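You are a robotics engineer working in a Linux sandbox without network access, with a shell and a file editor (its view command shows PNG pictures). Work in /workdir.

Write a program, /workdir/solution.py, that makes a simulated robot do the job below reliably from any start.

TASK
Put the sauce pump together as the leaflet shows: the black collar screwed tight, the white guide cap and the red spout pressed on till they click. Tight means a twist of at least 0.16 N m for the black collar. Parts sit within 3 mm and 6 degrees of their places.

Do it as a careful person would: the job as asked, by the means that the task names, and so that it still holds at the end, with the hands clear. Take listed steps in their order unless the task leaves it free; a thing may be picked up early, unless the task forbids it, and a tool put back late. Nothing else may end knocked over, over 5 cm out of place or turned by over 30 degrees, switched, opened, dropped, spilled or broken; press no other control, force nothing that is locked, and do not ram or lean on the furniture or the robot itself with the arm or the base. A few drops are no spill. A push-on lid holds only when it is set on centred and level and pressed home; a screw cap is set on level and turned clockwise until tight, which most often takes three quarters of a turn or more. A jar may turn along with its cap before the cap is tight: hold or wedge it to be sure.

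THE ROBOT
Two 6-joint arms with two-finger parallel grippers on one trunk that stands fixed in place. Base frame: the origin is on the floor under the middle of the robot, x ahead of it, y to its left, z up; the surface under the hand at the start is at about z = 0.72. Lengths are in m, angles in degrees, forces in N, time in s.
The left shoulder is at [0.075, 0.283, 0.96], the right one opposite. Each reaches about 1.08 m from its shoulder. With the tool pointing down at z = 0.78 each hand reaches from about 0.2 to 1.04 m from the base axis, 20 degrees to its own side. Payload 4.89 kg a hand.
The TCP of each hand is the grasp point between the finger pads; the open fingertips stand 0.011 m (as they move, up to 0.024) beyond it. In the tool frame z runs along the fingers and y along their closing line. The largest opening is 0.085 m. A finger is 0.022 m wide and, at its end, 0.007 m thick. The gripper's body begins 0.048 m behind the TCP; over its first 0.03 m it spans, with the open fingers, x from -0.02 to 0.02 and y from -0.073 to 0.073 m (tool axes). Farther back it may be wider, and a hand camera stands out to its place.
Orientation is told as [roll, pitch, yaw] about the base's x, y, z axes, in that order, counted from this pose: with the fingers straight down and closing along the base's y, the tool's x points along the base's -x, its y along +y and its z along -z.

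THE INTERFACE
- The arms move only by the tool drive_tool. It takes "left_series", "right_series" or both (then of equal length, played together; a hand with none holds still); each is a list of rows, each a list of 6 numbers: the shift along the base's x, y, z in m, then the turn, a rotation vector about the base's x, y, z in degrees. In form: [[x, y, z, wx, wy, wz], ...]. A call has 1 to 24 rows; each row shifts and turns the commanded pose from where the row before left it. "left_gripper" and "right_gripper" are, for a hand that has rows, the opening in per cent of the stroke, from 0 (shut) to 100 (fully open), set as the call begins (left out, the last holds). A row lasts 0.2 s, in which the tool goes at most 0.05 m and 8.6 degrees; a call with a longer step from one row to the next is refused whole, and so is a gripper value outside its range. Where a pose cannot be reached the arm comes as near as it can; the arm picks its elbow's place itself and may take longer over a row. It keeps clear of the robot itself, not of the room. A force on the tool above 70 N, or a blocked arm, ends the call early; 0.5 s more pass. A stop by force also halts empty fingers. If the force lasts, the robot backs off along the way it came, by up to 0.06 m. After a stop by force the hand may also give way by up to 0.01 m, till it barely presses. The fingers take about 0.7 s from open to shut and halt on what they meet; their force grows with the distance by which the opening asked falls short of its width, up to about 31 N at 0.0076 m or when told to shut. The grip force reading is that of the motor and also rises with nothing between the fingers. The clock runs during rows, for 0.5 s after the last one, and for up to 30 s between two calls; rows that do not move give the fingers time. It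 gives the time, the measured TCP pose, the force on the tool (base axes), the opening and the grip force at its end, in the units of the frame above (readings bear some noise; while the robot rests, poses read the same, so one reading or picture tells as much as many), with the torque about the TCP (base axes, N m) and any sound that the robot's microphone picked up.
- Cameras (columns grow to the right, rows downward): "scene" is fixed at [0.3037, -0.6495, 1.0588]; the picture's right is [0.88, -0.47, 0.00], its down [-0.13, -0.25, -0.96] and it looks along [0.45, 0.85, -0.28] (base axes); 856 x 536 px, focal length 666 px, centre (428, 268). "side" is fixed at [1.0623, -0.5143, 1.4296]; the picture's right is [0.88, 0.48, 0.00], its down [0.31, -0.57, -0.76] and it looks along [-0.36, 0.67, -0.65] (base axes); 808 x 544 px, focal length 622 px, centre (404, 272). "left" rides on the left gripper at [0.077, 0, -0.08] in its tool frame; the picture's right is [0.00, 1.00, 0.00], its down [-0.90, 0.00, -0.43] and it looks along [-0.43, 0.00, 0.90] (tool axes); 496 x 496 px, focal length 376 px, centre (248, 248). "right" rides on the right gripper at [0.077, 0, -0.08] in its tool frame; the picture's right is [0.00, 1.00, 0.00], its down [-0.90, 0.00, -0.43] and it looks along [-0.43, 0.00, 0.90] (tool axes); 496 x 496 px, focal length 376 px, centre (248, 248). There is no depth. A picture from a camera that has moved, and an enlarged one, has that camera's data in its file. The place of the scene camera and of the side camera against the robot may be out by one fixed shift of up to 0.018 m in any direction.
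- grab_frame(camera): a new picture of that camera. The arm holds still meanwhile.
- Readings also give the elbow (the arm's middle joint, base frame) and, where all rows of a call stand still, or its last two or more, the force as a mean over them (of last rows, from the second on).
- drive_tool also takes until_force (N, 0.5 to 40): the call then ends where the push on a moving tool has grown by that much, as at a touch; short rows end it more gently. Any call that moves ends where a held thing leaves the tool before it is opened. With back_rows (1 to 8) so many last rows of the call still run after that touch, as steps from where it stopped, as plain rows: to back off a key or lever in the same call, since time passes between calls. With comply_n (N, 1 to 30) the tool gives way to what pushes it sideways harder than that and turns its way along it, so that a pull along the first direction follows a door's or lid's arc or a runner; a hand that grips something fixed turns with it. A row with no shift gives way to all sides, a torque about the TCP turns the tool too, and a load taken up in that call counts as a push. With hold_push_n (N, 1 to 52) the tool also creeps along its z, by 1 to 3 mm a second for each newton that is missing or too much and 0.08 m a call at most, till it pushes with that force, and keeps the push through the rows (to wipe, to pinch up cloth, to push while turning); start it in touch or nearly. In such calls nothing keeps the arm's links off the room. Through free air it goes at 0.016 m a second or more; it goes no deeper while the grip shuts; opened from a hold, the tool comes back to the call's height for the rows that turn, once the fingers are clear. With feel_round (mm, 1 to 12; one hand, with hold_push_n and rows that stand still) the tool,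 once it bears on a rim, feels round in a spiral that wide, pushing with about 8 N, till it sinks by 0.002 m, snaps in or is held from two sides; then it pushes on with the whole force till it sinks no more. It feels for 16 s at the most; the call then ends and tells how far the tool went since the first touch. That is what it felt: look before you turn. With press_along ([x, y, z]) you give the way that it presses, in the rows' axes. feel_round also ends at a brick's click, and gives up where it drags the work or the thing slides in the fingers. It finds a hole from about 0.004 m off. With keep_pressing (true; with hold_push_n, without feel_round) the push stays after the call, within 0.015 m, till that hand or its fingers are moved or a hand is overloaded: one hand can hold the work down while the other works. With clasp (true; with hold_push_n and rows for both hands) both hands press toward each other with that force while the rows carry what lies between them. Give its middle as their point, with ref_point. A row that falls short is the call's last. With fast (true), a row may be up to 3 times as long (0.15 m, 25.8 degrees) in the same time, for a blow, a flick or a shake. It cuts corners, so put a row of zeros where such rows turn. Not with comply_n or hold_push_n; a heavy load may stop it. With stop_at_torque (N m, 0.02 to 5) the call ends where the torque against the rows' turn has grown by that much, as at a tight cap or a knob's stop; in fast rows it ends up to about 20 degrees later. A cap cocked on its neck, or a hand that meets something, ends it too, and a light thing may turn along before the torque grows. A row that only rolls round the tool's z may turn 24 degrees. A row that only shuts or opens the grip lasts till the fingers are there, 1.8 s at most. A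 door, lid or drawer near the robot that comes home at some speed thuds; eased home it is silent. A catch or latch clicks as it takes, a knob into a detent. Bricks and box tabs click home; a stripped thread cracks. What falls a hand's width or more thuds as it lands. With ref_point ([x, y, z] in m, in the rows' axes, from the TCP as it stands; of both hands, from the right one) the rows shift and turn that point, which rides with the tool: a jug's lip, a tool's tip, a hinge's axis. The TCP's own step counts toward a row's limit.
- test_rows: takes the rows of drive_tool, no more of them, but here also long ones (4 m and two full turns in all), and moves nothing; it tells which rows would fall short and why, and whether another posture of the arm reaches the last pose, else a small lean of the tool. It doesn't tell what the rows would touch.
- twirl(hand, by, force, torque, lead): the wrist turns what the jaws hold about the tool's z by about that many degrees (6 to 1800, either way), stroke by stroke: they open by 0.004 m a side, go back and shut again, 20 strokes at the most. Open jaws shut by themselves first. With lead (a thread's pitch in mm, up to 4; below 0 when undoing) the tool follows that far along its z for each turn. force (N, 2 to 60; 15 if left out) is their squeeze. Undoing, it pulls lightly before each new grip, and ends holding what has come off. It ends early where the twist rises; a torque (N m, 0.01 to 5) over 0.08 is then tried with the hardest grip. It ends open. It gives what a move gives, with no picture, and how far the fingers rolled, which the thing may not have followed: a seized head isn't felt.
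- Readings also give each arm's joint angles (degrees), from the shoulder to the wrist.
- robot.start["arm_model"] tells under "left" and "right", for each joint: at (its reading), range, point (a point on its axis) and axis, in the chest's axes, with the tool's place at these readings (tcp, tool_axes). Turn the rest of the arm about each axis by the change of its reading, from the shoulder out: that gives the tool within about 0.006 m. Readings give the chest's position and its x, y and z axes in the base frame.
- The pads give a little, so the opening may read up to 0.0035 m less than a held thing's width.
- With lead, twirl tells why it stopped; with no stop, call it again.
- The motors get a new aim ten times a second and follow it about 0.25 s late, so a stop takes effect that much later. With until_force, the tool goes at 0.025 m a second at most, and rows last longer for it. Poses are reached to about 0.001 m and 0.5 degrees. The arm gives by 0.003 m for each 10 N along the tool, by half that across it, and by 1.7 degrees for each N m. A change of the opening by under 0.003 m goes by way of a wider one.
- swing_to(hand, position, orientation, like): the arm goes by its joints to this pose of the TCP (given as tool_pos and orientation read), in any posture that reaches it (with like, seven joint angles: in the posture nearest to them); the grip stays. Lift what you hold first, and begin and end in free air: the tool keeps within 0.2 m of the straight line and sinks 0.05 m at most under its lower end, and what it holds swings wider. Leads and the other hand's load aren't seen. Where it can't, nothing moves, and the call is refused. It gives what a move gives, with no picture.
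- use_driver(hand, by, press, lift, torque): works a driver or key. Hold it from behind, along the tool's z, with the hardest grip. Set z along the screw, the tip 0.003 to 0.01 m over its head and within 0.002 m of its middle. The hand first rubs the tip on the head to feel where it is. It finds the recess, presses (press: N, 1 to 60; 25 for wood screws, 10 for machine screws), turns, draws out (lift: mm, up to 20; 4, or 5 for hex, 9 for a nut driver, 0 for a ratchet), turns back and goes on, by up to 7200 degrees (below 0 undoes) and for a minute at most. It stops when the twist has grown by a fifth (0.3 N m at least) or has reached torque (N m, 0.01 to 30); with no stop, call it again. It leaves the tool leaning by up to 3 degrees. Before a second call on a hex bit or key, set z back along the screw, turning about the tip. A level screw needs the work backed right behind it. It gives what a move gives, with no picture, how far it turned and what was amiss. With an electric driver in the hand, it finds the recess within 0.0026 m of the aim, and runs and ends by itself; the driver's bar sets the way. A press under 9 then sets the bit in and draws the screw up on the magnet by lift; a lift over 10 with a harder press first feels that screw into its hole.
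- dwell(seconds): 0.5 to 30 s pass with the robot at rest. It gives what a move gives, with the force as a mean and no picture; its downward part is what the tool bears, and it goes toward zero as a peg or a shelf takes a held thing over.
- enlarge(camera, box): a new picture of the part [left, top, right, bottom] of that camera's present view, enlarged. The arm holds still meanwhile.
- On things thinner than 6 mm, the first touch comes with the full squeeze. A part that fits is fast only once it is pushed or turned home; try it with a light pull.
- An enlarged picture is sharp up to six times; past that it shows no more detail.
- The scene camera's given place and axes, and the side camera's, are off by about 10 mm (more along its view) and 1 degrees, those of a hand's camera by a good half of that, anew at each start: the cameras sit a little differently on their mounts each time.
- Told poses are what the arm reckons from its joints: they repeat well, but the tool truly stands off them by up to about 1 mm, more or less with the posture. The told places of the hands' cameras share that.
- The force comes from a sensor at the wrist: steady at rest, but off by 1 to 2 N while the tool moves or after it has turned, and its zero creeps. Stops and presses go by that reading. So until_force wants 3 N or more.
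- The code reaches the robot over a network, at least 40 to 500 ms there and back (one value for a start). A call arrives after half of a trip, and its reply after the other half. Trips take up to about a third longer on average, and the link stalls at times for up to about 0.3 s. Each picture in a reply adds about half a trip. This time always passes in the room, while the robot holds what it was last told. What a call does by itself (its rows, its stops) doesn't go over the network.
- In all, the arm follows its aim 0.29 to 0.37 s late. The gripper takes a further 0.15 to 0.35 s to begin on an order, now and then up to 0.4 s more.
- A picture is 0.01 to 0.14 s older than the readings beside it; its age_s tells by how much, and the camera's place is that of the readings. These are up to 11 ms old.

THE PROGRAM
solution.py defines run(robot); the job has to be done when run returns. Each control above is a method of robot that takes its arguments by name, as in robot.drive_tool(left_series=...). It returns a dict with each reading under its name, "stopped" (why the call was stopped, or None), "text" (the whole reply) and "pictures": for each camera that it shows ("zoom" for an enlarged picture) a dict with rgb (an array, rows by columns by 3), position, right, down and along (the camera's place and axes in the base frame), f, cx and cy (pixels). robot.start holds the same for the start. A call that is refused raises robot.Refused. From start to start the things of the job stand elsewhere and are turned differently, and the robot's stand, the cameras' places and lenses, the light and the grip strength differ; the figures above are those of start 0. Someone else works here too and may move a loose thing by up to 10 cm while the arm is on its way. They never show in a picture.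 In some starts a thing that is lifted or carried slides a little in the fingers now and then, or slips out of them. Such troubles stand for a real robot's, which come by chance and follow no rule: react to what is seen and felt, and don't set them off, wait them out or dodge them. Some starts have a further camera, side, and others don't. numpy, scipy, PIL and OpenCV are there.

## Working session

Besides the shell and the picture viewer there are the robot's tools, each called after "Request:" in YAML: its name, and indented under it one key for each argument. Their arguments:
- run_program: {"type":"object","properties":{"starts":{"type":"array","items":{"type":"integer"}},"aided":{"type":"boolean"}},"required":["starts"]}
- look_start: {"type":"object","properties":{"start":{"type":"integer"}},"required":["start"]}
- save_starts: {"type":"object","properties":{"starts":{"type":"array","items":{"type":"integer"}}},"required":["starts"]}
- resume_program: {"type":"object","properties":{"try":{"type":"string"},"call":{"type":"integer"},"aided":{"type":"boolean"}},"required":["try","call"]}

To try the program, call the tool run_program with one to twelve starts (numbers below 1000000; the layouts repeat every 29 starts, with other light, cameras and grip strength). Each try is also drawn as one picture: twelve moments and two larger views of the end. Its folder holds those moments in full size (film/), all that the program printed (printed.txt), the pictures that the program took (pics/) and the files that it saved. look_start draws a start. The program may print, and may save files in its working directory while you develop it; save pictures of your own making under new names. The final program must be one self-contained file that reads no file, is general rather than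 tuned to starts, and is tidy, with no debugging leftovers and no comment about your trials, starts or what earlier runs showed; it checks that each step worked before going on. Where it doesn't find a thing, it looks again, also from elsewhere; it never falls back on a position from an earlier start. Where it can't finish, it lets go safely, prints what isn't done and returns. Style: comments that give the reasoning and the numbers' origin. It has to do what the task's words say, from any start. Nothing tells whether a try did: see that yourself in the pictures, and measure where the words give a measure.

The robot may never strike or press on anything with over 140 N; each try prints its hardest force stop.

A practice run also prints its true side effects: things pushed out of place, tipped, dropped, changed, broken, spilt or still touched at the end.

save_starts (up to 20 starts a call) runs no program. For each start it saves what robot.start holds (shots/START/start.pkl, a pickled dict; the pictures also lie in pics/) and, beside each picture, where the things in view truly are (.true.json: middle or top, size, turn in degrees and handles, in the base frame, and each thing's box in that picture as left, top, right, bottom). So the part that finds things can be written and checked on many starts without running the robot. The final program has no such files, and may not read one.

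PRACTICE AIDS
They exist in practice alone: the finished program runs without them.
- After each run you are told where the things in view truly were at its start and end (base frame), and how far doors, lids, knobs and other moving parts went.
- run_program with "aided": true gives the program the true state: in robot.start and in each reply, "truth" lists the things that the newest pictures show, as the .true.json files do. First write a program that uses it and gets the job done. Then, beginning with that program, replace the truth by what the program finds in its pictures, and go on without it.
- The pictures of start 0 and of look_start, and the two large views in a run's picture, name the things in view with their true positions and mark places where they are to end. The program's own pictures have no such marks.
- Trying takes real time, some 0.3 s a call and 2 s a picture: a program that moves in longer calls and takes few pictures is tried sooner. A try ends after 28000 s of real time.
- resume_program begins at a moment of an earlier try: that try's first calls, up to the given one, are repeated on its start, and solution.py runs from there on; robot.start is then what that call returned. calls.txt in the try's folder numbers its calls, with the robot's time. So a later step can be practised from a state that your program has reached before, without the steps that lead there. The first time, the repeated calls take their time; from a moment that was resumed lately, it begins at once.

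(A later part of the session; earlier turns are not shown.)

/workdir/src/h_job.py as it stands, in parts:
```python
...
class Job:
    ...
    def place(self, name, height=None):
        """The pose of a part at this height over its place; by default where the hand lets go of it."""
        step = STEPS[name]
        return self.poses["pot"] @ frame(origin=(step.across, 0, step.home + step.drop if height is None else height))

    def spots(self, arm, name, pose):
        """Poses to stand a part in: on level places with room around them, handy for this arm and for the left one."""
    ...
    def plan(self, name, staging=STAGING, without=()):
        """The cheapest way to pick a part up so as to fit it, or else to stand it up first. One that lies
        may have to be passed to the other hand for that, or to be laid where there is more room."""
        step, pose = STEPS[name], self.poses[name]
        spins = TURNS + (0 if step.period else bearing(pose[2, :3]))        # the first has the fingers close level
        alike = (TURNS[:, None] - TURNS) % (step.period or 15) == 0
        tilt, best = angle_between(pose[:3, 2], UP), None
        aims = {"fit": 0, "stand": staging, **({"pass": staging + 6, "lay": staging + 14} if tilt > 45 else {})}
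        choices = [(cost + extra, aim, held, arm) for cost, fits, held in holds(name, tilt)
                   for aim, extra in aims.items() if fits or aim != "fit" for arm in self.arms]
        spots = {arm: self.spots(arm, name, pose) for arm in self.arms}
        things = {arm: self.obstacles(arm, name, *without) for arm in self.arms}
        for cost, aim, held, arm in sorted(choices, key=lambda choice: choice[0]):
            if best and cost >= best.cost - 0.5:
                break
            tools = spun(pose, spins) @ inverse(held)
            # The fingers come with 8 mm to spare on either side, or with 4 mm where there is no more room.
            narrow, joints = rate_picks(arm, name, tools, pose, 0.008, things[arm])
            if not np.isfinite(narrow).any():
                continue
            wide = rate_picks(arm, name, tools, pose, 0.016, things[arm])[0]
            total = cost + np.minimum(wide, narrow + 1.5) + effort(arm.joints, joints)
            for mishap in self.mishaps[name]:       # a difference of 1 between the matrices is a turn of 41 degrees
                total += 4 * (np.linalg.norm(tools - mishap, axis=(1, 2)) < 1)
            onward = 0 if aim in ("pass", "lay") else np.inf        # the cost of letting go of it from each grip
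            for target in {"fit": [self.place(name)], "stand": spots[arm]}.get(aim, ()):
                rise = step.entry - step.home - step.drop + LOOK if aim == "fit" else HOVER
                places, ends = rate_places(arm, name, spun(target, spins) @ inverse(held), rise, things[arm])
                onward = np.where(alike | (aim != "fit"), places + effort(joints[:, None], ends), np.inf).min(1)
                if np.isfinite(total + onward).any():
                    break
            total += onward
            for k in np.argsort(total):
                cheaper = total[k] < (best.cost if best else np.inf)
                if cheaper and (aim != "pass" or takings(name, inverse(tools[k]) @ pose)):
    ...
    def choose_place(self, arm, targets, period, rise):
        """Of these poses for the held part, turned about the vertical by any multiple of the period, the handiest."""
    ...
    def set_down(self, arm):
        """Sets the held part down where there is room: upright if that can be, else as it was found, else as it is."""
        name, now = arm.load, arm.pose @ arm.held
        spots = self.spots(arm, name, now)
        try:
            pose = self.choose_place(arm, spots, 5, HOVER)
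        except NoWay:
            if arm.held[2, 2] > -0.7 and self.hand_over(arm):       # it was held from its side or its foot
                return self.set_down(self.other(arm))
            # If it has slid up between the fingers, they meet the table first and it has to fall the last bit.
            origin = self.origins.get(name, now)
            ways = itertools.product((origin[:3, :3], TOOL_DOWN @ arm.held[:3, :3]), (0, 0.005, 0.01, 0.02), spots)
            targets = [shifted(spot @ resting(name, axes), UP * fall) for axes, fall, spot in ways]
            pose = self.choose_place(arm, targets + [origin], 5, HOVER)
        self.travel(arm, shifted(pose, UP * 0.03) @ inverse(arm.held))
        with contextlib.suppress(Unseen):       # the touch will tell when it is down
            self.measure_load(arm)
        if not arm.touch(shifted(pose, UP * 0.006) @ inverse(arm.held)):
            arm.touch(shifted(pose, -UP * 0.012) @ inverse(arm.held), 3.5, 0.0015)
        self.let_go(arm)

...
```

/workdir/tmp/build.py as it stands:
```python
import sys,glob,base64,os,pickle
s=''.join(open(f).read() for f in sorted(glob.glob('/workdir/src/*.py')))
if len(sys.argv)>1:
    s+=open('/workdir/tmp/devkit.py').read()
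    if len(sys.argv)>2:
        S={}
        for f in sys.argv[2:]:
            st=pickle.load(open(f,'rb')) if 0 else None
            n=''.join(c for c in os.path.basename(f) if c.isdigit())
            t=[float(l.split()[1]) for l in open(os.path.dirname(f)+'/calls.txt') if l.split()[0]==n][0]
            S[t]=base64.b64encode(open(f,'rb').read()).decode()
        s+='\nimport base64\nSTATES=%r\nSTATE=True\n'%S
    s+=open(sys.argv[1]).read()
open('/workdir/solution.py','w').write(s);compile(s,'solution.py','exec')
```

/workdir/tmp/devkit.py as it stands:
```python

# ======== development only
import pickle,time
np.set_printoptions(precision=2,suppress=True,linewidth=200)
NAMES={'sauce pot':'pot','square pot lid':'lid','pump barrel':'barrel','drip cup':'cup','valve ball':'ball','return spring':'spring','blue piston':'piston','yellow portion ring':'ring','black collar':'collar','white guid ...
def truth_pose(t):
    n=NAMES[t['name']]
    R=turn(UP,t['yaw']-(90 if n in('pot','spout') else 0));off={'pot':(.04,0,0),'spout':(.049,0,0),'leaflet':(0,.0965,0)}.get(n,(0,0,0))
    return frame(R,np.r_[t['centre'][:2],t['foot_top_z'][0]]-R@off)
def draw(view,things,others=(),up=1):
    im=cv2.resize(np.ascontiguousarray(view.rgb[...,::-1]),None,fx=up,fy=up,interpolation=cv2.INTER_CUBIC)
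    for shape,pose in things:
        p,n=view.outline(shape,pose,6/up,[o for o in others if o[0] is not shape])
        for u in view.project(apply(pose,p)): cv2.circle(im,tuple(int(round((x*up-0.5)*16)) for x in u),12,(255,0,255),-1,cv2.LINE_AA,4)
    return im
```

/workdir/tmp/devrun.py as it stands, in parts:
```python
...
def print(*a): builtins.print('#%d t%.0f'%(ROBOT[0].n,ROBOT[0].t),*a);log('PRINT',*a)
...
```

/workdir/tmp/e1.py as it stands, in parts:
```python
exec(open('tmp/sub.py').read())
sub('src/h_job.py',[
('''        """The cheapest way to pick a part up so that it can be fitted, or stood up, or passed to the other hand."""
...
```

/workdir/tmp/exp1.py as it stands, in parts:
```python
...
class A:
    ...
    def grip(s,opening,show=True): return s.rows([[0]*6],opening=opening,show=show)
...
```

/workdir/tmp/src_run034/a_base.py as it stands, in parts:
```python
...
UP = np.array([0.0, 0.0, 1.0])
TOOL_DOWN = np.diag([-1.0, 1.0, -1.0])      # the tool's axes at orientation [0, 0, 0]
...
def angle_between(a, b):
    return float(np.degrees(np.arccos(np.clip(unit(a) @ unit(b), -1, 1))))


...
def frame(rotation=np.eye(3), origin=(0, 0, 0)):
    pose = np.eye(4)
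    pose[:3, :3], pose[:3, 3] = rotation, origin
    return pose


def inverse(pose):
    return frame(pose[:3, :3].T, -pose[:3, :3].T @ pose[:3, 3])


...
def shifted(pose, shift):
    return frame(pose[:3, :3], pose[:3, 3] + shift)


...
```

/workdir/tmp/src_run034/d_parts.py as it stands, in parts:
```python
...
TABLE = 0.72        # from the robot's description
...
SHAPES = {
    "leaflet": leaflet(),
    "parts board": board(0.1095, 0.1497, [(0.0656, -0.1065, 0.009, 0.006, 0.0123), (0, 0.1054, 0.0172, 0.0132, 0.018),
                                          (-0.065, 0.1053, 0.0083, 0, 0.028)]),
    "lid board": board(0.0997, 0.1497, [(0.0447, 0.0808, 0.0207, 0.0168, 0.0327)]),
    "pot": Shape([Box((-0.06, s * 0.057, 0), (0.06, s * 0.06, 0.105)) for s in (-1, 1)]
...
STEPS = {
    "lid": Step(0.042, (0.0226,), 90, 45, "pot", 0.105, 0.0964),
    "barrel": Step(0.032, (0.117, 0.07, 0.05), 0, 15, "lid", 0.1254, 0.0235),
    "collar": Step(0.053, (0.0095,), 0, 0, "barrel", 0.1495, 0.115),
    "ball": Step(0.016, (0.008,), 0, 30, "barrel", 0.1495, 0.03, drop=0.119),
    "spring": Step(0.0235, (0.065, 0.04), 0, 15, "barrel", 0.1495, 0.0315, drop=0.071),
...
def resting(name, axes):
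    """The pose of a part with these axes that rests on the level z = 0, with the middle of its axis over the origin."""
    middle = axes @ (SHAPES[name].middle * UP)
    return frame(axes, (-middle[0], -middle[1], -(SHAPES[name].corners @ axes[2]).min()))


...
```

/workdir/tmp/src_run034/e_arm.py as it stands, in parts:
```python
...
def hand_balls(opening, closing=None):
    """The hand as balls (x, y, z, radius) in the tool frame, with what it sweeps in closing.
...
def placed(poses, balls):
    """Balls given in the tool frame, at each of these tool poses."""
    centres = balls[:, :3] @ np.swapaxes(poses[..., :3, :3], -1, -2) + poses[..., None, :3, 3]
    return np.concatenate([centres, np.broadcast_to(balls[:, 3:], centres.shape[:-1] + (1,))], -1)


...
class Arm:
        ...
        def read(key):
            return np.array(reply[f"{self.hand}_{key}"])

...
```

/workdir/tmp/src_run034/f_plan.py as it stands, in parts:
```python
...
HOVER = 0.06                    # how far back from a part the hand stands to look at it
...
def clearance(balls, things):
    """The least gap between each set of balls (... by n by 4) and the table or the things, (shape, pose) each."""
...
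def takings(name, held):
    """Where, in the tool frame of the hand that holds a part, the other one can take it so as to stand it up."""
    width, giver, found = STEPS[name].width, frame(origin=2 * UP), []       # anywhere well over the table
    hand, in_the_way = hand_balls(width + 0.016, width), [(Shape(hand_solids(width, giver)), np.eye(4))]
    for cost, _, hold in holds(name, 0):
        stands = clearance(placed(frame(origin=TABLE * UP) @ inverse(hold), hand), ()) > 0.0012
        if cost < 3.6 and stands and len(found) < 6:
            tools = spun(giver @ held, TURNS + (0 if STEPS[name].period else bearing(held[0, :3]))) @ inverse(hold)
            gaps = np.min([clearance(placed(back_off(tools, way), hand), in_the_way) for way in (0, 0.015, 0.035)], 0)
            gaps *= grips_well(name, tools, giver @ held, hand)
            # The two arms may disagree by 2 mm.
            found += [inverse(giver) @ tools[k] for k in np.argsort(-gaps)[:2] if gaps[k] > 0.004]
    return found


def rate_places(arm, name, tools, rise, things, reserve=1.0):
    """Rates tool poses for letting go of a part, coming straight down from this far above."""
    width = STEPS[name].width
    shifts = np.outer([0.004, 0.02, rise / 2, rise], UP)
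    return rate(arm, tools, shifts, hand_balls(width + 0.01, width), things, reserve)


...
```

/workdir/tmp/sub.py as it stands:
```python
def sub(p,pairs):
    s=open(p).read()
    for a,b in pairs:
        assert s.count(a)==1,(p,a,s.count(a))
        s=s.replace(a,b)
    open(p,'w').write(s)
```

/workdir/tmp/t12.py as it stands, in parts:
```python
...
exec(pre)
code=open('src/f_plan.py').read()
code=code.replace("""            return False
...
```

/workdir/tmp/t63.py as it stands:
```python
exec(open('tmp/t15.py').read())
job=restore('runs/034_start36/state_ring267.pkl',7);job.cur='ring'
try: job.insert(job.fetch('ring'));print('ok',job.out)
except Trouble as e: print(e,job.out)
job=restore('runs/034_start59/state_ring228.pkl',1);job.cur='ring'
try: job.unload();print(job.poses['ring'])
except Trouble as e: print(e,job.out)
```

```bash
cd /workdir; export OMP_NUM_THREADS=1 OPENBLAS_NUM_THREADS=1; cat > tmp/e2.py <<'E'
exec(open('tmp/sub.py').read())
sub('src/f_plan.py',[
('''def rate_places(arm, name, tools, rise, things, reserve=1.0):''',
'''def fall(name, held, axes=np.eye(3)):
    """How far a part has to fall that is set down with these axes, because the hand meets the table first."""
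    balls = placed(resting(name, axes) @ inverse(held), hand_balls(STEPS[name].width + 0.01, STEPS[name].width))
    return max(0.0013 - (balls[:, 2] - balls[:, 3]).min(), 0)


def can_stand(name, held):
    """Whether a part can be stood up from this grip. A squat one may fall the last 8 mm; a tall one would topple."""
    size = np.ptp(SHAPES[name].corners, axis=0)
    return fall(name, held) <= 0.008 * (size[2] < size[1])


def rate_places(arm, name, tools, rise, things, reserve=1.0):'''),
('''        stands = clearance(placed(frame(origin=TABLE * UP) @ inverse(hold), hand), ()) > 0.0012
        if cost < 3.6 and stands and len(found) < 6:''','''        if cost < 3.6 and not fall(name, hold) and len(found) < 6:'''),
])
sub('src/h_job.py',[
('''        choices = [(cost + extra, aim, held, arm) for cost, fits, held in holds(name, tilt)
                   for aim, extra in aims.items() if fits or aim != "fit" for arm in self.arms]
''','''        choices = [(cost + extra + 300 * fall(name, held) * (aim == "stand"), aim, held, arm)
                   for cost, fits, held in holds(name, tilt) for aim, extra in aims.items()
                   if {"fit": fits, "stand": can_stand(name, held)}.get(aim, True) for arm in self.arms]
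'''),
('''            for target in {"fit": [self.place(name)], "stand": spots[arm]}.get(aim, ()):
''','''            stands = [shifted(spot, UP * fall(name, held)) for spot in spots[arm]]
            for target in {"fit": [self.place(name)], "stand": stands}.get(aim, ()):
'''),
('''        spots = self.spots(arm, name, now)
        try:
            pose = self.choose_place(arm, spots, 5, HOVER)
''','''        spots, origin = self.spots(arm, name, now), self.origins.get(name, now)

        def targets(axes):
            height = fall(name, arm.held, axes)
            return [shifted(spot @ resting(name, axes), UP * height) for spot in spots if height < 0.025]

        try:
            pose = self.choose_place(arm, targets(np.eye(3)) * can_stand(name, arm.held), 5, HOVER)
'''),
('''            # If it has slid up between the fingers, they meet the table first and it has to fall the last bit.
            origin = self.origins.get(name, now)
            ways = itertools.product((origin[:3, :3], TOOL_DOWN @ arm.held[:3, :3]), (0, 0.005, 0.01, 0.02), spots)
            targets = [shifted(spot @ resting(name, axes), UP * fall) for axes, fall, spot in ways]
            pose = self.choose_place(arm, targets + [origin], 5, HOVER)
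''','''            as_found, as_it_is = targets(origin[:3, :3]), targets(TOOL_DOWN @ arm.held[:3, :3])
            pose = self.choose_place(arm, as_found + [origin] + as_it_is, 5, HOVER)
'''),
])
E
python3 tmp/e2.py; cat > tmp/t64.py <<'E'
exec(open('tmp/t15.py').read())
for name in STEPS:
  for tilt in (0,90):
    print(name,tilt,' '.join(dict.fromkeys('%.1f:%d/%.0f'%(cost,round(angle_between(-held[:3,2],UP)),fall(name,held)*1e3) for cost,fits,held in holds(name,tilt) if fall(name,held)<.012 and cost<5.1 and (tilt==0 or cost>=2)))[:300])
E
python3 tmp/t64.py; time python3 tmp/t63.py
```

```text
lid 0 0.0:0/0 0.6:0/0 1.0:0/0 1.0:15/0 1.3:0/0 1.5:0/0 1.6:15/0 2.0:15/0 2.0:30/0 2.3:15/0 2.5:15/0 2.6:30/0 3.0:30/0 3.0:45/0 3.3:30/0 3.5:30/0 3.6:45/0 3.7:30/0 4.0:45/0 4.0:60/0 4.3:45/0 4.5:45/0 4.6:60/0 4.7:45/0 5.0:60/0
lid 90 2.0:30/0 2.3:15/0 2.5:15/0 2.6:30/0 3.0:30/0 3.0:45/0 3.3:30/0 3.5:30/0 3.6:45/0 3.7:30/0 4.0:45/0 4.0:60/0 4.3:45/0 4.5:45/0 4.6:60/0 4.7:45/0 5.0:60/0
barrel 0 0.0:0/0 0.6:0/0 1.0:0/0 1.0:15/0 1.3:0/0 1.5:0/0 1.6:15/0 2.0:15/0 2.0:30/0 2.3:15/0 2.5:15/0 2.6:30/0 3.0:30/0 3.0:45/0 3.3:30/0 3.5:30/0 3.6:45/0 3.7:30/0 4.0:45/0 4.0:60/0 4.3:45/0 4.5:45/0 4.6:60/0 4.7:45/0 5.0:60/0
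barrel 90 2.0:30/0 2.3:15/0 2.5:15/0 2.6:30/0 3.0:30/0 3.0:45/0 3.3:30/0 3.5:30/0 3.6:45/0 3.7:30/0 4.0:45/0 4.0:60/0 4.3:45/0 4.5:45/0 4.6:60/0 4.7:45/0 5.0:60/0
collar 0 0.0:0/6 0.6:0/2 1.0:0/0 1.0:15/8 1.3:0/0 1.5:0/0 1.6:15/4 2.0:15/2 2.0:30/9 2.3:15/0 2.5:15/0 2.6:30/6 3.0:30/4 3.0:45/9 3.3:30/1 3.5:30/0 3.6:45/7 3.7:30/0 4.0:45/5 4.0:60/8 4.3:45/1 4.5:45/0 4.6:60/6 4.7:45/0 5.0:60/5
collar 90 2.0:30/9 2.3:15/1 2.5:15/0 2.6:30/6 3.0:30/6 3.0:45/9 3.3:30/5 3.5:30/4 3.6:45/7 3.7:30/4 4.0:45/7 4.0:60/8 4.3:45/7 4.5:45/7 4.6:60/7 4.7:45/7 5.0:60/8
ball 0 0.0:0/8 0.6:0/4 1.0:0/1 1.0:15/10 1.3:0/0 1.5:0/0 1.6:15/6 2.0:15/4 2.0:30/11 2.3:15/1 2.5:15/0 2.6:30/8 3.0:30/6 3.0:45/11 3.3:30/3 3.5:30/0 3.6:45/9 3.7:30/0 4.0:45/7 4.0:60/10 4.3:45/3 4.5:45/1 4.6:60/8 4.7:45/0 5.0:60/7
ball 90 2.0:30/11 2.3:15/3 2.5:15/2 2.6:30/8 3.0:30/8 3.0:45/11 3.3:30/7 3.5:30/6 3.6:45/9 3.7:30/6 4.0:45/9 4.0:60/10 4.3:45/9 4.5:45/9 4.6:60/9 4.7:45/9 5.0:60/10
spring 0 0.0:0/0 0.6:0/0 1.0:0/0 1.0:15/0 1.3:0/0 1.5:0/0 1.6:15/0 2.0:15/0 2.0:30/0 2.3:15/0 2.5:15/0 2.6:30/0 3.0:30/0 3.0:45/0 3.3:30/0 3.5:30/0 3.6:45/0 3.7:30/0 4.0:45/0 4.0:60/0 4.0:60/7 4.3:45/0 4.5:45/0 4.6:60/0 4.6:60/5 4.7:45/0 5.0:60/0 5.0:60/4
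spring 90 2.0:30/0 2.3:15/0 2.5:15/0 2.6:30/0 3.0:30/0 3.0:45/0 3.3:30/0 3.5:30/0 3.6:45/0 3.7:30/0 4.0:45/0 4.0:60/0 4.0:60/7 4.3:45/0 4.5:45/0 4.6:60/0 4.6:60/6 4.7:45/0 5.0:60/0 5.0:60/7
piston 0 0.0:0/0 0.6:0/0 1.0:0/0 1.0:15/0 1.3:0/0 1.5:0/0 1.6:15/0 2.0:15/0 2.0:30/0 2.3:15/0 2.5:15/0 2.6:30/0 3.0:30/0 3.0:45/0 3.3:30/0 3.5:30/0 3.6:45/0 3.7:30/0 4.0:45/0 4.0:60/0 4.3:45/0 4.5:45/0 4.6:60/0 4.6:60/10 4.7:45/0 5.0:60/0 5.0:60/9
piston 90 2.0:30/0 2.3:15/0 2.5:15/0 2.6:30/0 3.0:30/0 3.0:45/0 3.3:30/0 3.5:30/0 3.6:45/0 3.7:30/0 4.0:45/0 4.0:60/0 4.3:45/0 4.5:45/0 4.6:60/0 4.6:60/11 4.7:45/0 5.0:60/0 5.0:60/12
cap 0 0.0:0/8 0.6:0/4 1.0:0/1 1.0:15/10 1.3:0/0 1.5:0/0 1.6:15/6 2.0:15/4 2.0:30/11 2.3:15/1 2.5:15/0 2.6:30/8 3.0:30/6 3.0:45/11 3.3:30/3 3.5:30/0 3.6:45/9 3.7:30/0 4.0:45/7 4.0:60/10 4.3:45/3 4.5:45/1 4.6:60/8 4.7:45/0 5.0:60/7
cap 90 2.0:30/11 2.3:15/3 2.5:15/2 2.6:30/8 3.0:30/8 3.0:45/11 3.3:30/7 3.5:30/6 3.6:45/9 3.7:30/6 4.0:45/9 4.0:60/10 4.3:45/9 4.5:45/9 4.6:60/9 4.7:45/9 5.0:60/10
ring 0 0.0:0/8 0.6:0/4 1.0:0/1 1.0:15/10 1.3:0/0 1.5:0/0 1.6:15/6 2.0:15/4 2.0:30/11 2.3:15/1 2.5:15/0 2.6:30/8 3.0:30/6 3.0:45/11 3.3:30/3 3.5:30/0 3.6:45/9 3.7:30/0 4.0:45/7 4.0:60/10 4.3:45/3 4.5:45/1 4.6:60/8 4.7:45/0 5.0:60/7
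ring 90 2.0:30/11 2.3:15/3 2.5:15/2 2.6:30/8 3.0:30/8 3.0:45/11 3.3:30/7 3.5:30/6 3.6:45/9 3.7:30/6 4.0:45/9 4.0:60/10 4.3:45/9 4.5:45/9 4.6:60/9 4.7:45/9 5.0:60/10
cup 0 0.0:0/0 0.6:0/0 1.0:0/0 1.0:15/0 1.3:0/0 1.5:0/0 1.6:15/0 2.0:15/0 2.0:30/0 2.3:15/0 2.5:15/0 2.6:30/0 3.0:30/0 3.0:45/0 3.3:30/0 3.5:30/0 3.6:45/0 3.7:30/0 4.0:45/0 4.0:60/0 4.3:45/0 4.5:45/0 4.6:60/0 4.7:45/0 5.0:60/0
cup 90 2.0:30/0 2.3:15/0 2.5:15/0 2.6:30/0 3.0:30/0 3.0:45/0 3.3:30/0 3.5:30/0 3.6:45/0 3.7:30/0 4.0:45/0 4.0:60/0 4.3:45/0 4.5:45/0 4.6:60/0 4.7:45/0 5.0:60/0
spout 0 0.0:0/3 0.6:0/0 0.6:0/8 1.0:0/0 1.0:0/6 1.0:15/6 1.3:0/0 1.3:0/4 1.5:0/0 1.5:0/2 1.6:15/2 1.6:15/11 2.0:15/0 2.0:15/8 2.0:30/7 2.3:15/0 2.3:15/6 2.5:15/0 2.5:15/4 2.6:30/3 3.0:30/1 3.0:30/10 3.0:45/7 3.3:30/0 3.3:30/7 3.5:30/0 3.5:30/5 3.6:45/4 3.7:30/0 3.7:30/2 4.0:45/2 4.0:45/11 4.0:60/6 4.3:45/0 
spout 90 2.0:30/7 2.3:15/0 2.3:15/8 2.5:15/0 2.5:15/7 2.6:30/4 3.0:30/3 3.0:45/7 3.3:30/2 3.3:30/11 3.5:30/2 3.5:30/11 3.6:45/5 3.7:30/1 3.7:30/10 4.0:45/5 4.0:60/6 4.3:45/5 4.5:45/5 4.6:60/5 4.7:45/5 5.0:60/6Traceback (most recent call last):
  File "/workdir/tmp/t63.py", line 3, in <module>
    try: job.insert(job.fetch('ring'));print('ok',job.out)
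                    ~~~~~~~~~^^^^^^^^
  File "/workdir/src/h_job.py", line 504, in fetch
    self.unload()
    ~~~~~~~~~~~^^
  File "/workdir/src/h_job.py", line 754, in unload
    self.set_down(arm)
    ~~~~~~~~~~~~~^^^^^
  File "<string>", line 32, in set_down
  File "/workdir/src/h_job.py", line 488, in set_down
    pose = self.choose_place(arm, targets(np.eye(3)) * can_stand(name, arm.held), 5, HOVER)
                                  ~~~~~~~~~~~~~~~~~~~^~~~~~~~~~~~~~~~~~~~~~~~~~~
TypeError: can't multiply sequence by non-int of type 'numpy.bool'

real	0m15.772s
user	0m15.424s
sys	0m0.344s
```

```bash
cd /workdir; export OMP_NUM_THREADS=1 OPENBLAS_NUM_THREADS=1; cat > tmp/e3.py <<'E'
exec(open('tmp/sub.py').read())
sub('src/f_plan.py',[
('''def can_stand(name, held):
    """Whether a part can be stood up from this grip. A squat one may fall the last 8 mm; a tall one would topple."""
    size = np.ptp(SHAPES[name].corners, axis=0)
    return fall(name, held) <= 0.008 * (size[2] < size[1])
''','''def can_stand(name, held, slack=0.0):
    """Whether a part can be stood up from this grip. A squat one may fall a little; a tall one would topple."""
    _, width, height = np.ptp(SHAPES[name].corners, axis=0)
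    return fall(name, held) <= 0.0105 * (height < width) + slack        # the ring needs 10 mm from a leaning hand
''')])
sub('src/h_job.py',[
('''targets(np.eye(3)) * can_stand(name, arm.held), 5, HOVER)''','''targets(np.eye(3)) if can_stand(name, arm.held, 0.003) else [], 5, HOVER)''')])
E
python3 tmp/e3.py; time python3 tmp/t63.py; (python3 tmp/mc.py 1 0,1,2,3,4,5,6,7,8,9 > tmp/mc_a.txt 2>&1 &) ; (python3 tmp/mc.py 1 10,11,12,13,14,15,16,17,18,19 > tmp/mc_b.txt 2>&1 &); sleep 400; cat tmp/mc_a.txt tmp/mc_b.txt | grep -v "^[0-9]* [a-z]* 0 .* ok"
```

```text
ok ['r90/24 ', 'noHO(2s) ', 'l30/19 ', 'l0/2 ']
[[ 0.09 -1.   -0.    0.75]
 [ 1.    0.09 -0.    0.29]
 [-0.    0.    1.    0.73]
 [ 0.    0.    0.    1.  ]]
0 barrel 1 87 [-0.109, 0.205, 0.027] l45/7 l0/1  ok 6s
0 collar 1 90 [0.246, -0.111, 0.026] r45/10 l0/1  ok 5s
0 collar 2 180 [-0.136, 0.027, 0.009] l180/10 HO(3s) l0/1  ok 7s
0 spring 1 90 [-0.024, -0.197, 0.02] l60/10 l0/0  ok 6s
0 piston 1 90 [-0.044, -0.31, 0.02] l30/8 l0/0  ok 7s
0 cap 1 90 [-0.015, -0.25, 0.027] l30/10 l0/2  ok 6s
0 cap 2 180 [0.031, -0.184, 0.015] l180/11 HO(3s) l0/2  ok 7s
0 ring 1 90 [0.086, -0.087, 0.012] r30/12 l0/1  ok 5s
0 cup 1 90 [0.165, 0.134, 0.025] l150/12 HO(3s) l0/2  ok 9s
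0 cup 2 180 [0.107, 0.256, 0.015] l180/11 HO(3s) l0/2  ok 8s
0 spout 1 90 [0.118, -0.49, 0.013] l135/13 HO(3s) l0/1  ok 11s
0 spout 2 90 [-0.024, -0.234, 0.021] r150/12 HO(2s) l0/1  ok 12s
1 barrel 1 87 [-0.108, -0.228, 0.019] l90/14 l15/2  ok 8s
1 collar 1 90 [0.211, 0.339, 0.034] r30/9 l0/1  ok 5s
1 collar 2 180 [0.328, 0.299, 0.009] l180/11 HO(2s) l0/1  ok 6s
1 spring 1 90 [0.085, 0.107, 0.012] l45/9 l0/1  ok 8s
1 piston 1 90 [0.001, 0.113, 0.012] r30/7 l0/1  ok 6s
1 cap 1 90 [0.058, 0.128, 0.019] r30/9 l0/2  ok 6s
1 cap 2 180 [0.118, 0.251, 0.015] l180/11 HO(2s) l0/2  ok 8s
1 ring 1 90 [0.074, 0.105, 0.012] l45/11 l0/2  ok 9s
1 cup 1 90 [0.092, -0.216, 0.033] l150/12 HO(3s) l0/1  ok 9s
1 cup 2 180 [0.084, -0.13, 0.023] l180/10 HO(3s) l0/1  ok 8s
1 spout 1 90 [0.221, 0.029, 0.013] l150/13 HO(3s) l0/2  ok 15s
1 spout 2 90 [0.219, 0.032, 0.013] r45/10 l0/2  ok 10s
2 barrel 0 0 [-0.065, -0.518, 0.063] [no hand can get at the barrel] FAIL no hand can get at the barrel 2s
2 barrel 1 87 [0.067, -0.442, 0.019] l135/14 HO(5s) l0/1  ok 14s
2 collar 1 90 [0.131, 0.393, 0.026] l30/8 l0/1  ok 4s
2 collar 2 180 [0.057, 0.411, 0.009] l180/10 HO(4s) l0/1  ok 9s
2 spring 1 90 [-0.098, 0.394, 0.012] r30/7 l0/0  ok 8s
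2 piston 1 90 [0.019, 0.261, 0.02] r45/8 l0/0  ok 9s
2 cap 1 90 [0.167, -0.075, 0.019] l30/10 l0/2  ok 5s
2 cap 2 180 [0.211, -0.022, 0.007] l180/11 HO(4s) l0/2  ok 9s
2 ring 1 90 [-0.117, 0.365, 0.012] l45/11 l0/2  ok 7s
2 cup 1 90 [0.17, -0.026, 0.025] l150/12 HO(3s) l0/1  ok 11s
2 cup 2 180 [-0.115, -0.08, 0.015] l180/10 HO(4s) l0/1  ok 9s
2 spout 1 90 [-0.147, -0.016, 0.013] r135/13 HO(3s) l0/1  ok 12s
2 spout 2 90 [-0.17, 0.028, 0.013] [no hand can get at the spout] FAIL no hand can get at the spout 19s
10 barrel 1 87 [0.267, -0.042, 0.027] l90/11 l0/1  ok 7s
10 collar 1 90 [-0.173, 0.05, 0.034] l150/13 HO(3s) l0/1  ok 9s
10 collar 2 180 [-0.11, 0.129, 0.017] l180/10 HO(3s) l0/1  ok 7s
10 spring 1 90 [-0.134, 0.078, 0.02] r135/14 HO(3s) l0/0  ok 20s
10 piston 1 90 [0.031, -0.137, 0.012] r45/8 l0/0  ok 10s
10 cap 1 90 [-0.168, 0.127, 0.027] r60/12 l0/2  ok 7s
10 cap 2 180 [-0.217, 0.119, 0.015] l180/11 HO(3s) l0/2  ok 8s
10 ring 1 90 [-0.378, 0.036, 0.012] l30/11 l0/1  ok 8s
10 cup 1 90 [0.249, -0.29, 0.025] l90/26 noHO(2s) l60/21 l0/2  ok 14s
10 cup 2 180 [0.302, -0.096, 0.023] l180/10 HO(3s) l0/1  ok 8s
10 spout 1 90 [-0.186, -0.206, 0.013] r135/14 HO(3s) l0/1  ok 12s
10 spout 2 90 [-0.127, 0.054, 0.021] r135/13 HO(3s) l0/1  ok 11s
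11 barrel 1 87 [0.206, -0.156, 0.027] l45/7 l15/2  ok 6s
11 collar 1 90 [0.128, 0.249, 0.034] l60/13 l0/1  ok 6s
11 collar 2 180 [0.144, 0.106, 0.009] l180/10 HO(2s) l0/1  ok 7s
11 spring 1 90 [-0.048, 0.128, 0.012] r30/7 l15/1  ok 6s
11 piston 1 90 [0.13, 0.222, 0.02] r45/8 l15/1  ok 7s
11 cap 1 90 [0.08, 0.474, 0.019] r150/14 HO(2s) l15/3  ok 8s
11 cap 2 180 [-0.057, 0.464, 0.007] r180/11 HO(2s) l15/3  ok 6s
11 ring 1 90 [-0.086, 0.173, 0.012] r45/11 l15/3  ok 7s
11 cup 1 90 [0.192, -0.264, 0.033] l30/5  ok 3s
11 cup 2 180 [0.181, 0.02, 0.015] l180/10 HO(3s) l0/1  ok 8s
11 spout 1 90 [0.06, 0.311, 0.021] l30/9 l15/3  ok 7s
11 spout 2 90 [0.094, 0.471, 0.013] l30/11 l15/3  ok 11s
12 barrel 1 87 [0.033, -0.11, 0.019] l30/8 l0/1  ok 12s
12 collar 1 90 [0.391, 0.257, 0.026] l30/8 l0/1  ok 7s
12 collar 2 180 [0.215, 0.153, 0.017] l180/10 HO(3s) l0/1  ok 8s
12 spring 1 90 [-0.043, 0.209, 0.012] l60/9 l0/0  ok 12s
12 piston 1 90 [0.09, 0.192, 0.02] r45/9 l0/0  ok 9s
12 cap 1 90 [0.239, 0.118, 0.027] r30/10 l0/2  ok 7s
12 cap 2 180 [0.222, 0.089, 0.015] l180/11 HO(2s) l0/2  ok 8s
12 ring 1 90 [0.224, -0.061, 0.012] r45/13 l0/2  ok 6s
12 cup 1 90 [-0.043, -0.25, 0.033] l60/9 l0/1  ok 4s
12 cup 2 180 [0.088, -0.129, 0.015] l180/10 HO(3s) l0/1  ok 7s
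12 spout 1 90 [0.224, 0.418, 0.013] r30/8 l0/1  ok 7s
12 spout 2 90 [0.171, 0.208, 0.021] r45/10 l0/1  ok 5s
13 barrel 1 87 [-0.115, -0.392, 0.019] l45/7 l0/1  ok 7s
real	0m21.598s
user	0m19.971s
sys	0m1.619s
```

```bash
cd /workdir; sleep 570; cat tmp/mc_a.txt tmp/mc_b.txt | wc -l;  cat tmp/mc_a.txt tmp/mc_b.txt | grep "\[[a-z]"
```

```text
313
2 barrel 0 0 [-0.065, -0.518, 0.063] [no hand can get at the barrel] FAIL no hand can get at the barrel 2s
2 spout 2 90 [-0.17, 0.028, 0.013] [no hand can get at the spout] FAIL no hand can get at the spout 19s
3 collar 1 90 [-0.168, 0.322, 0.026] [no hand can get at the collar] FAIL no hand can get at the collar 5s
4 spring 1 90 [-0.157, -0.033, 0.012] [no hand can get at the spring] FAIL no hand can get at the spring 42s
4 ring 1 90 [-0.085, 0.025, 0.012] [no hand can get at the ring] FAIL no hand can get at the ring 20s
4 cup 0 0 [-0.129, -0.082, 0.015] [no hand can get at the cup] FAIL no hand can get at the cup 2s
4 spout 1 90 [-0.133, -0.032, 0.013] [no hand can get at the spout] FAIL no hand can get at the spout 12s
15 barrel 1 87 [-0.017, -0.545, 0.019] [no hand can get at the barrel] FAIL no hand can get at the barrel 5s
16 ring 1 90 [-0.094, -0.007, 0.012] [no hand can get at the ring] FAIL no hand can get at the ring 20s
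```

```bash
cd /workdir; export OMP_NUM_THREADS=1 OPENBLAS_NUM_THREADS=1; sleep 200; cat tmp/mc_a.txt tmp/mc_b.txt | wc -l;  cat tmp/mc_a.txt tmp/mc_b.txt | grep "\[[a-z]" | tail -n +1 | cut -c1-150; pgrep -f mc.py; cat tmp/tp_a0.txt tmp/tp_b0.txt | cut -c1-200
```

```text
387
2 barrel 0 0 [-0.065, -0.518, 0.063] [no hand can get at the barrel] FAIL no hand can get at the barrel 2s
2 spout 2 90 [-0.17, 0.028, 0.013] [no hand can get at the spout] FAIL no hand can get at the spout 19s
3 collar 1 90 [-0.168, 0.322, 0.026] [no hand can get at the collar] FAIL no hand can get at the collar 5s
4 spring 1 90 [-0.157, -0.033, 0.012] [no hand can get at the spring] FAIL no hand can get at the spring 42s
4 ring 1 90 [-0.085, 0.025, 0.012] [no hand can get at the ring] FAIL no hand can get at the ring 20s
4 cup 0 0 [-0.129, -0.082, 0.015] [no hand can get at the cup] FAIL no hand can get at the cup 2s
4 spout 1 90 [-0.133, -0.032, 0.013] [no hand can get at the spout] FAIL no hand can get at the spout 12s
15 barrel 1 87 [-0.017, -0.545, 0.019] [no hand can get at the barrel] FAIL no hand can get at the barrel 5s
16 ring 1 90 [-0.094, -0.007, 0.012] [no hand can get at the ring] FAIL no hand can get at the ring 20s
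17 collar 1 90 [-0.122, -0.005, 0.026] [no hand can get at the collar] FAIL no hand can get at the collar 13s
12207
12209
0 lid:l0/1 barr:l0/1 coll:r0/4 l0/1 ball:r15/3 spri:l0/1 pist:l0/0 cap:l0/2 ring:r15/5 cup:l0/2 spou:l0/2  1662 21s
1 lid:l0/1 barr:l45/6 l15/2 coll:l15/6 l0/1 ball:l0/2 spri:l0/1 pist:l0/1 cap:l0/2 ring:l0/2 cup:l15/2 spou:l0/2  1418 28s
2 lid:l0/1 barr:l45/7 l0/1 coll:l0/1 ball:l15/5 spri:r60/9 l0/0 pist:l0/0 cap:l0/2 ring:l0/2 cup:l15/2 spou:r0/2  1618 33s
3 lid:l0/1 barr:l0/1 coll:r30/7 l0/1 ball:l0/1 spri:l15/2 pist:l0/0 cap:r0/5 l0/2 ring:l0/2 cup:l0/1 spou:l0/1  1652 26s
4 DRAG[-37. -19.] lid:l0/1 barr:l0/2 coll:l0/1 ball:l0/2 spri:l0/0 pist:r15/1 cap:r15/3 ring:l0/1 cup:l30/5 spou:l0/1  1512 27s
5 lid:l0/1 barr:l45/7 l0/1 coll:l0/1 ball:l0/2 spri:l0/0 pist:l0/0 cap:l0/2 ring:l0/2 cup:l0/1 spou:l15/4  1403 32s
6 lid:l0/1 barr:l45/6 l0/1 coll:l0/1 ball:l0/2 spri:l0/0 pist:l0/0 cap:l0/2 ring:l0/1 cup:l0/1 spou:l0/1  1353 22s
7 lid:l0/1 barr:r45/7 l0/1 coll:l0/1 ball:l0/2 spri:l0/0 pist:l0/0 cap:r15/3 ring:r15/3 cup:l30/3 spou:l0/2  1535 25s
8 lid:l0/1 barr:l0/1 coll:l0/1 ball:l0/1 spri:l0/1 pist:l15/1 cap:l15/3 ring:l0/2 cup:l0/1 spou:r0/4 l0/1  1468 24s
9 DRAG[-38.  18.] lid:l0/1 barr:l15/2 coll:l0/1 ball:l0/2 spri:r15/2 pist:l15/1 cap:l15/3 ring:l0/3 cup:l30/5 spou:r15/3  1434 31s
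10 lid:l0/2 barr:l0/1 coll:l0/1 ball:l0/1 spri:l0/0 pist:l15/1 cap:l0/2 ring:l0/1 cup:l45/5 spou:l0/1  1321 19s
11 lid:l0/1 barr:l15/2 coll:l0/1 ball:l0/2 spri:r0/3 l15/1 pist:l15/1 cap:r0/5 l15/3 ring:r15/6 l15/3 cup:l0/1 spou:l15/2  1777 29s
12 lid:l15/2 barr:l15/3 coll:l0/1 ball:l0/2 spri:l0/0 pist:l0/0 cap:l0/2 ring:l0/2 cup:l0/1 spou:l0/1  1328 18s
13 lid:l0/1 barr:l60/8 l0/1 coll:l0/1 ball:l0/2 spri:l0/0 pist:l0/0 cap:r30/7 l0/2 ring:l0/1 cup:l0/1 spou:l15/3  1540 28s
14 lid:l0/1 barr:l0/1 coll:l0/1 ball:l0/2 spri:l60/9 l0/0 pist:l120/15 HO(4s) l0/0 cap:l0/2 ring:l0/2 cup:l15/4 l0/1 spou:l0/1  1592 68s
15 lid:l0/1 barr:l15/4 coll:r0/1 ball:l0/2 spri:l0/0 pist:l0/0 cap:l0/2 ring:l0/2 cup:l15/2 spou:l0/2  1337 22s
16 lid:l0/2 barr:l0/1 coll:l0/1 ball:l15/3 spri:l0/1 pist:l0/0 cap:l0/2 ring:l0/2 cup:l45/6 l0/3 spou:l0/1  1364 29s
17 lid:l0/1 barr:l15/4 coll:r0/4 l0/1 ball:l0/2 spri:l0/0 pist:l0/0 cap:l15/3 ring:l0/1 cup:l0/2 spou:l0/2  1462 23s
18 lid:l0/1 barr:l45/7 l0/1 coll:l0/1 ball:l0/1 spri:l0/0 pist:l0/0 cap:l0/2 ring:l15/3 cup:l15/3 spou:l0/1  1401 24s
19 lid:l0/1 barr:l15/2 coll:l0/1 ball:l0/1 spri:l0/0 pist:l0/0 cap:l0/2 ring:l15/3 cup:l15/3 spou:r0/2  1338 24s
```

```bash
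cd /workdir; export OMP_NUM_THREADS=1 OPENBLAS_NUM_THREADS=1; (sleep 120; python3 tmp/tp.py 0 1 2 3 4 5 6 7 8 9 10 11 12 13 14 15 16 17 18 19 > tmp/tp_c.txt 2>&1 &) >/dev/null 2>&1 & python3 tmp/build.py tmp/devrun.py
```

```text
(no output)
```

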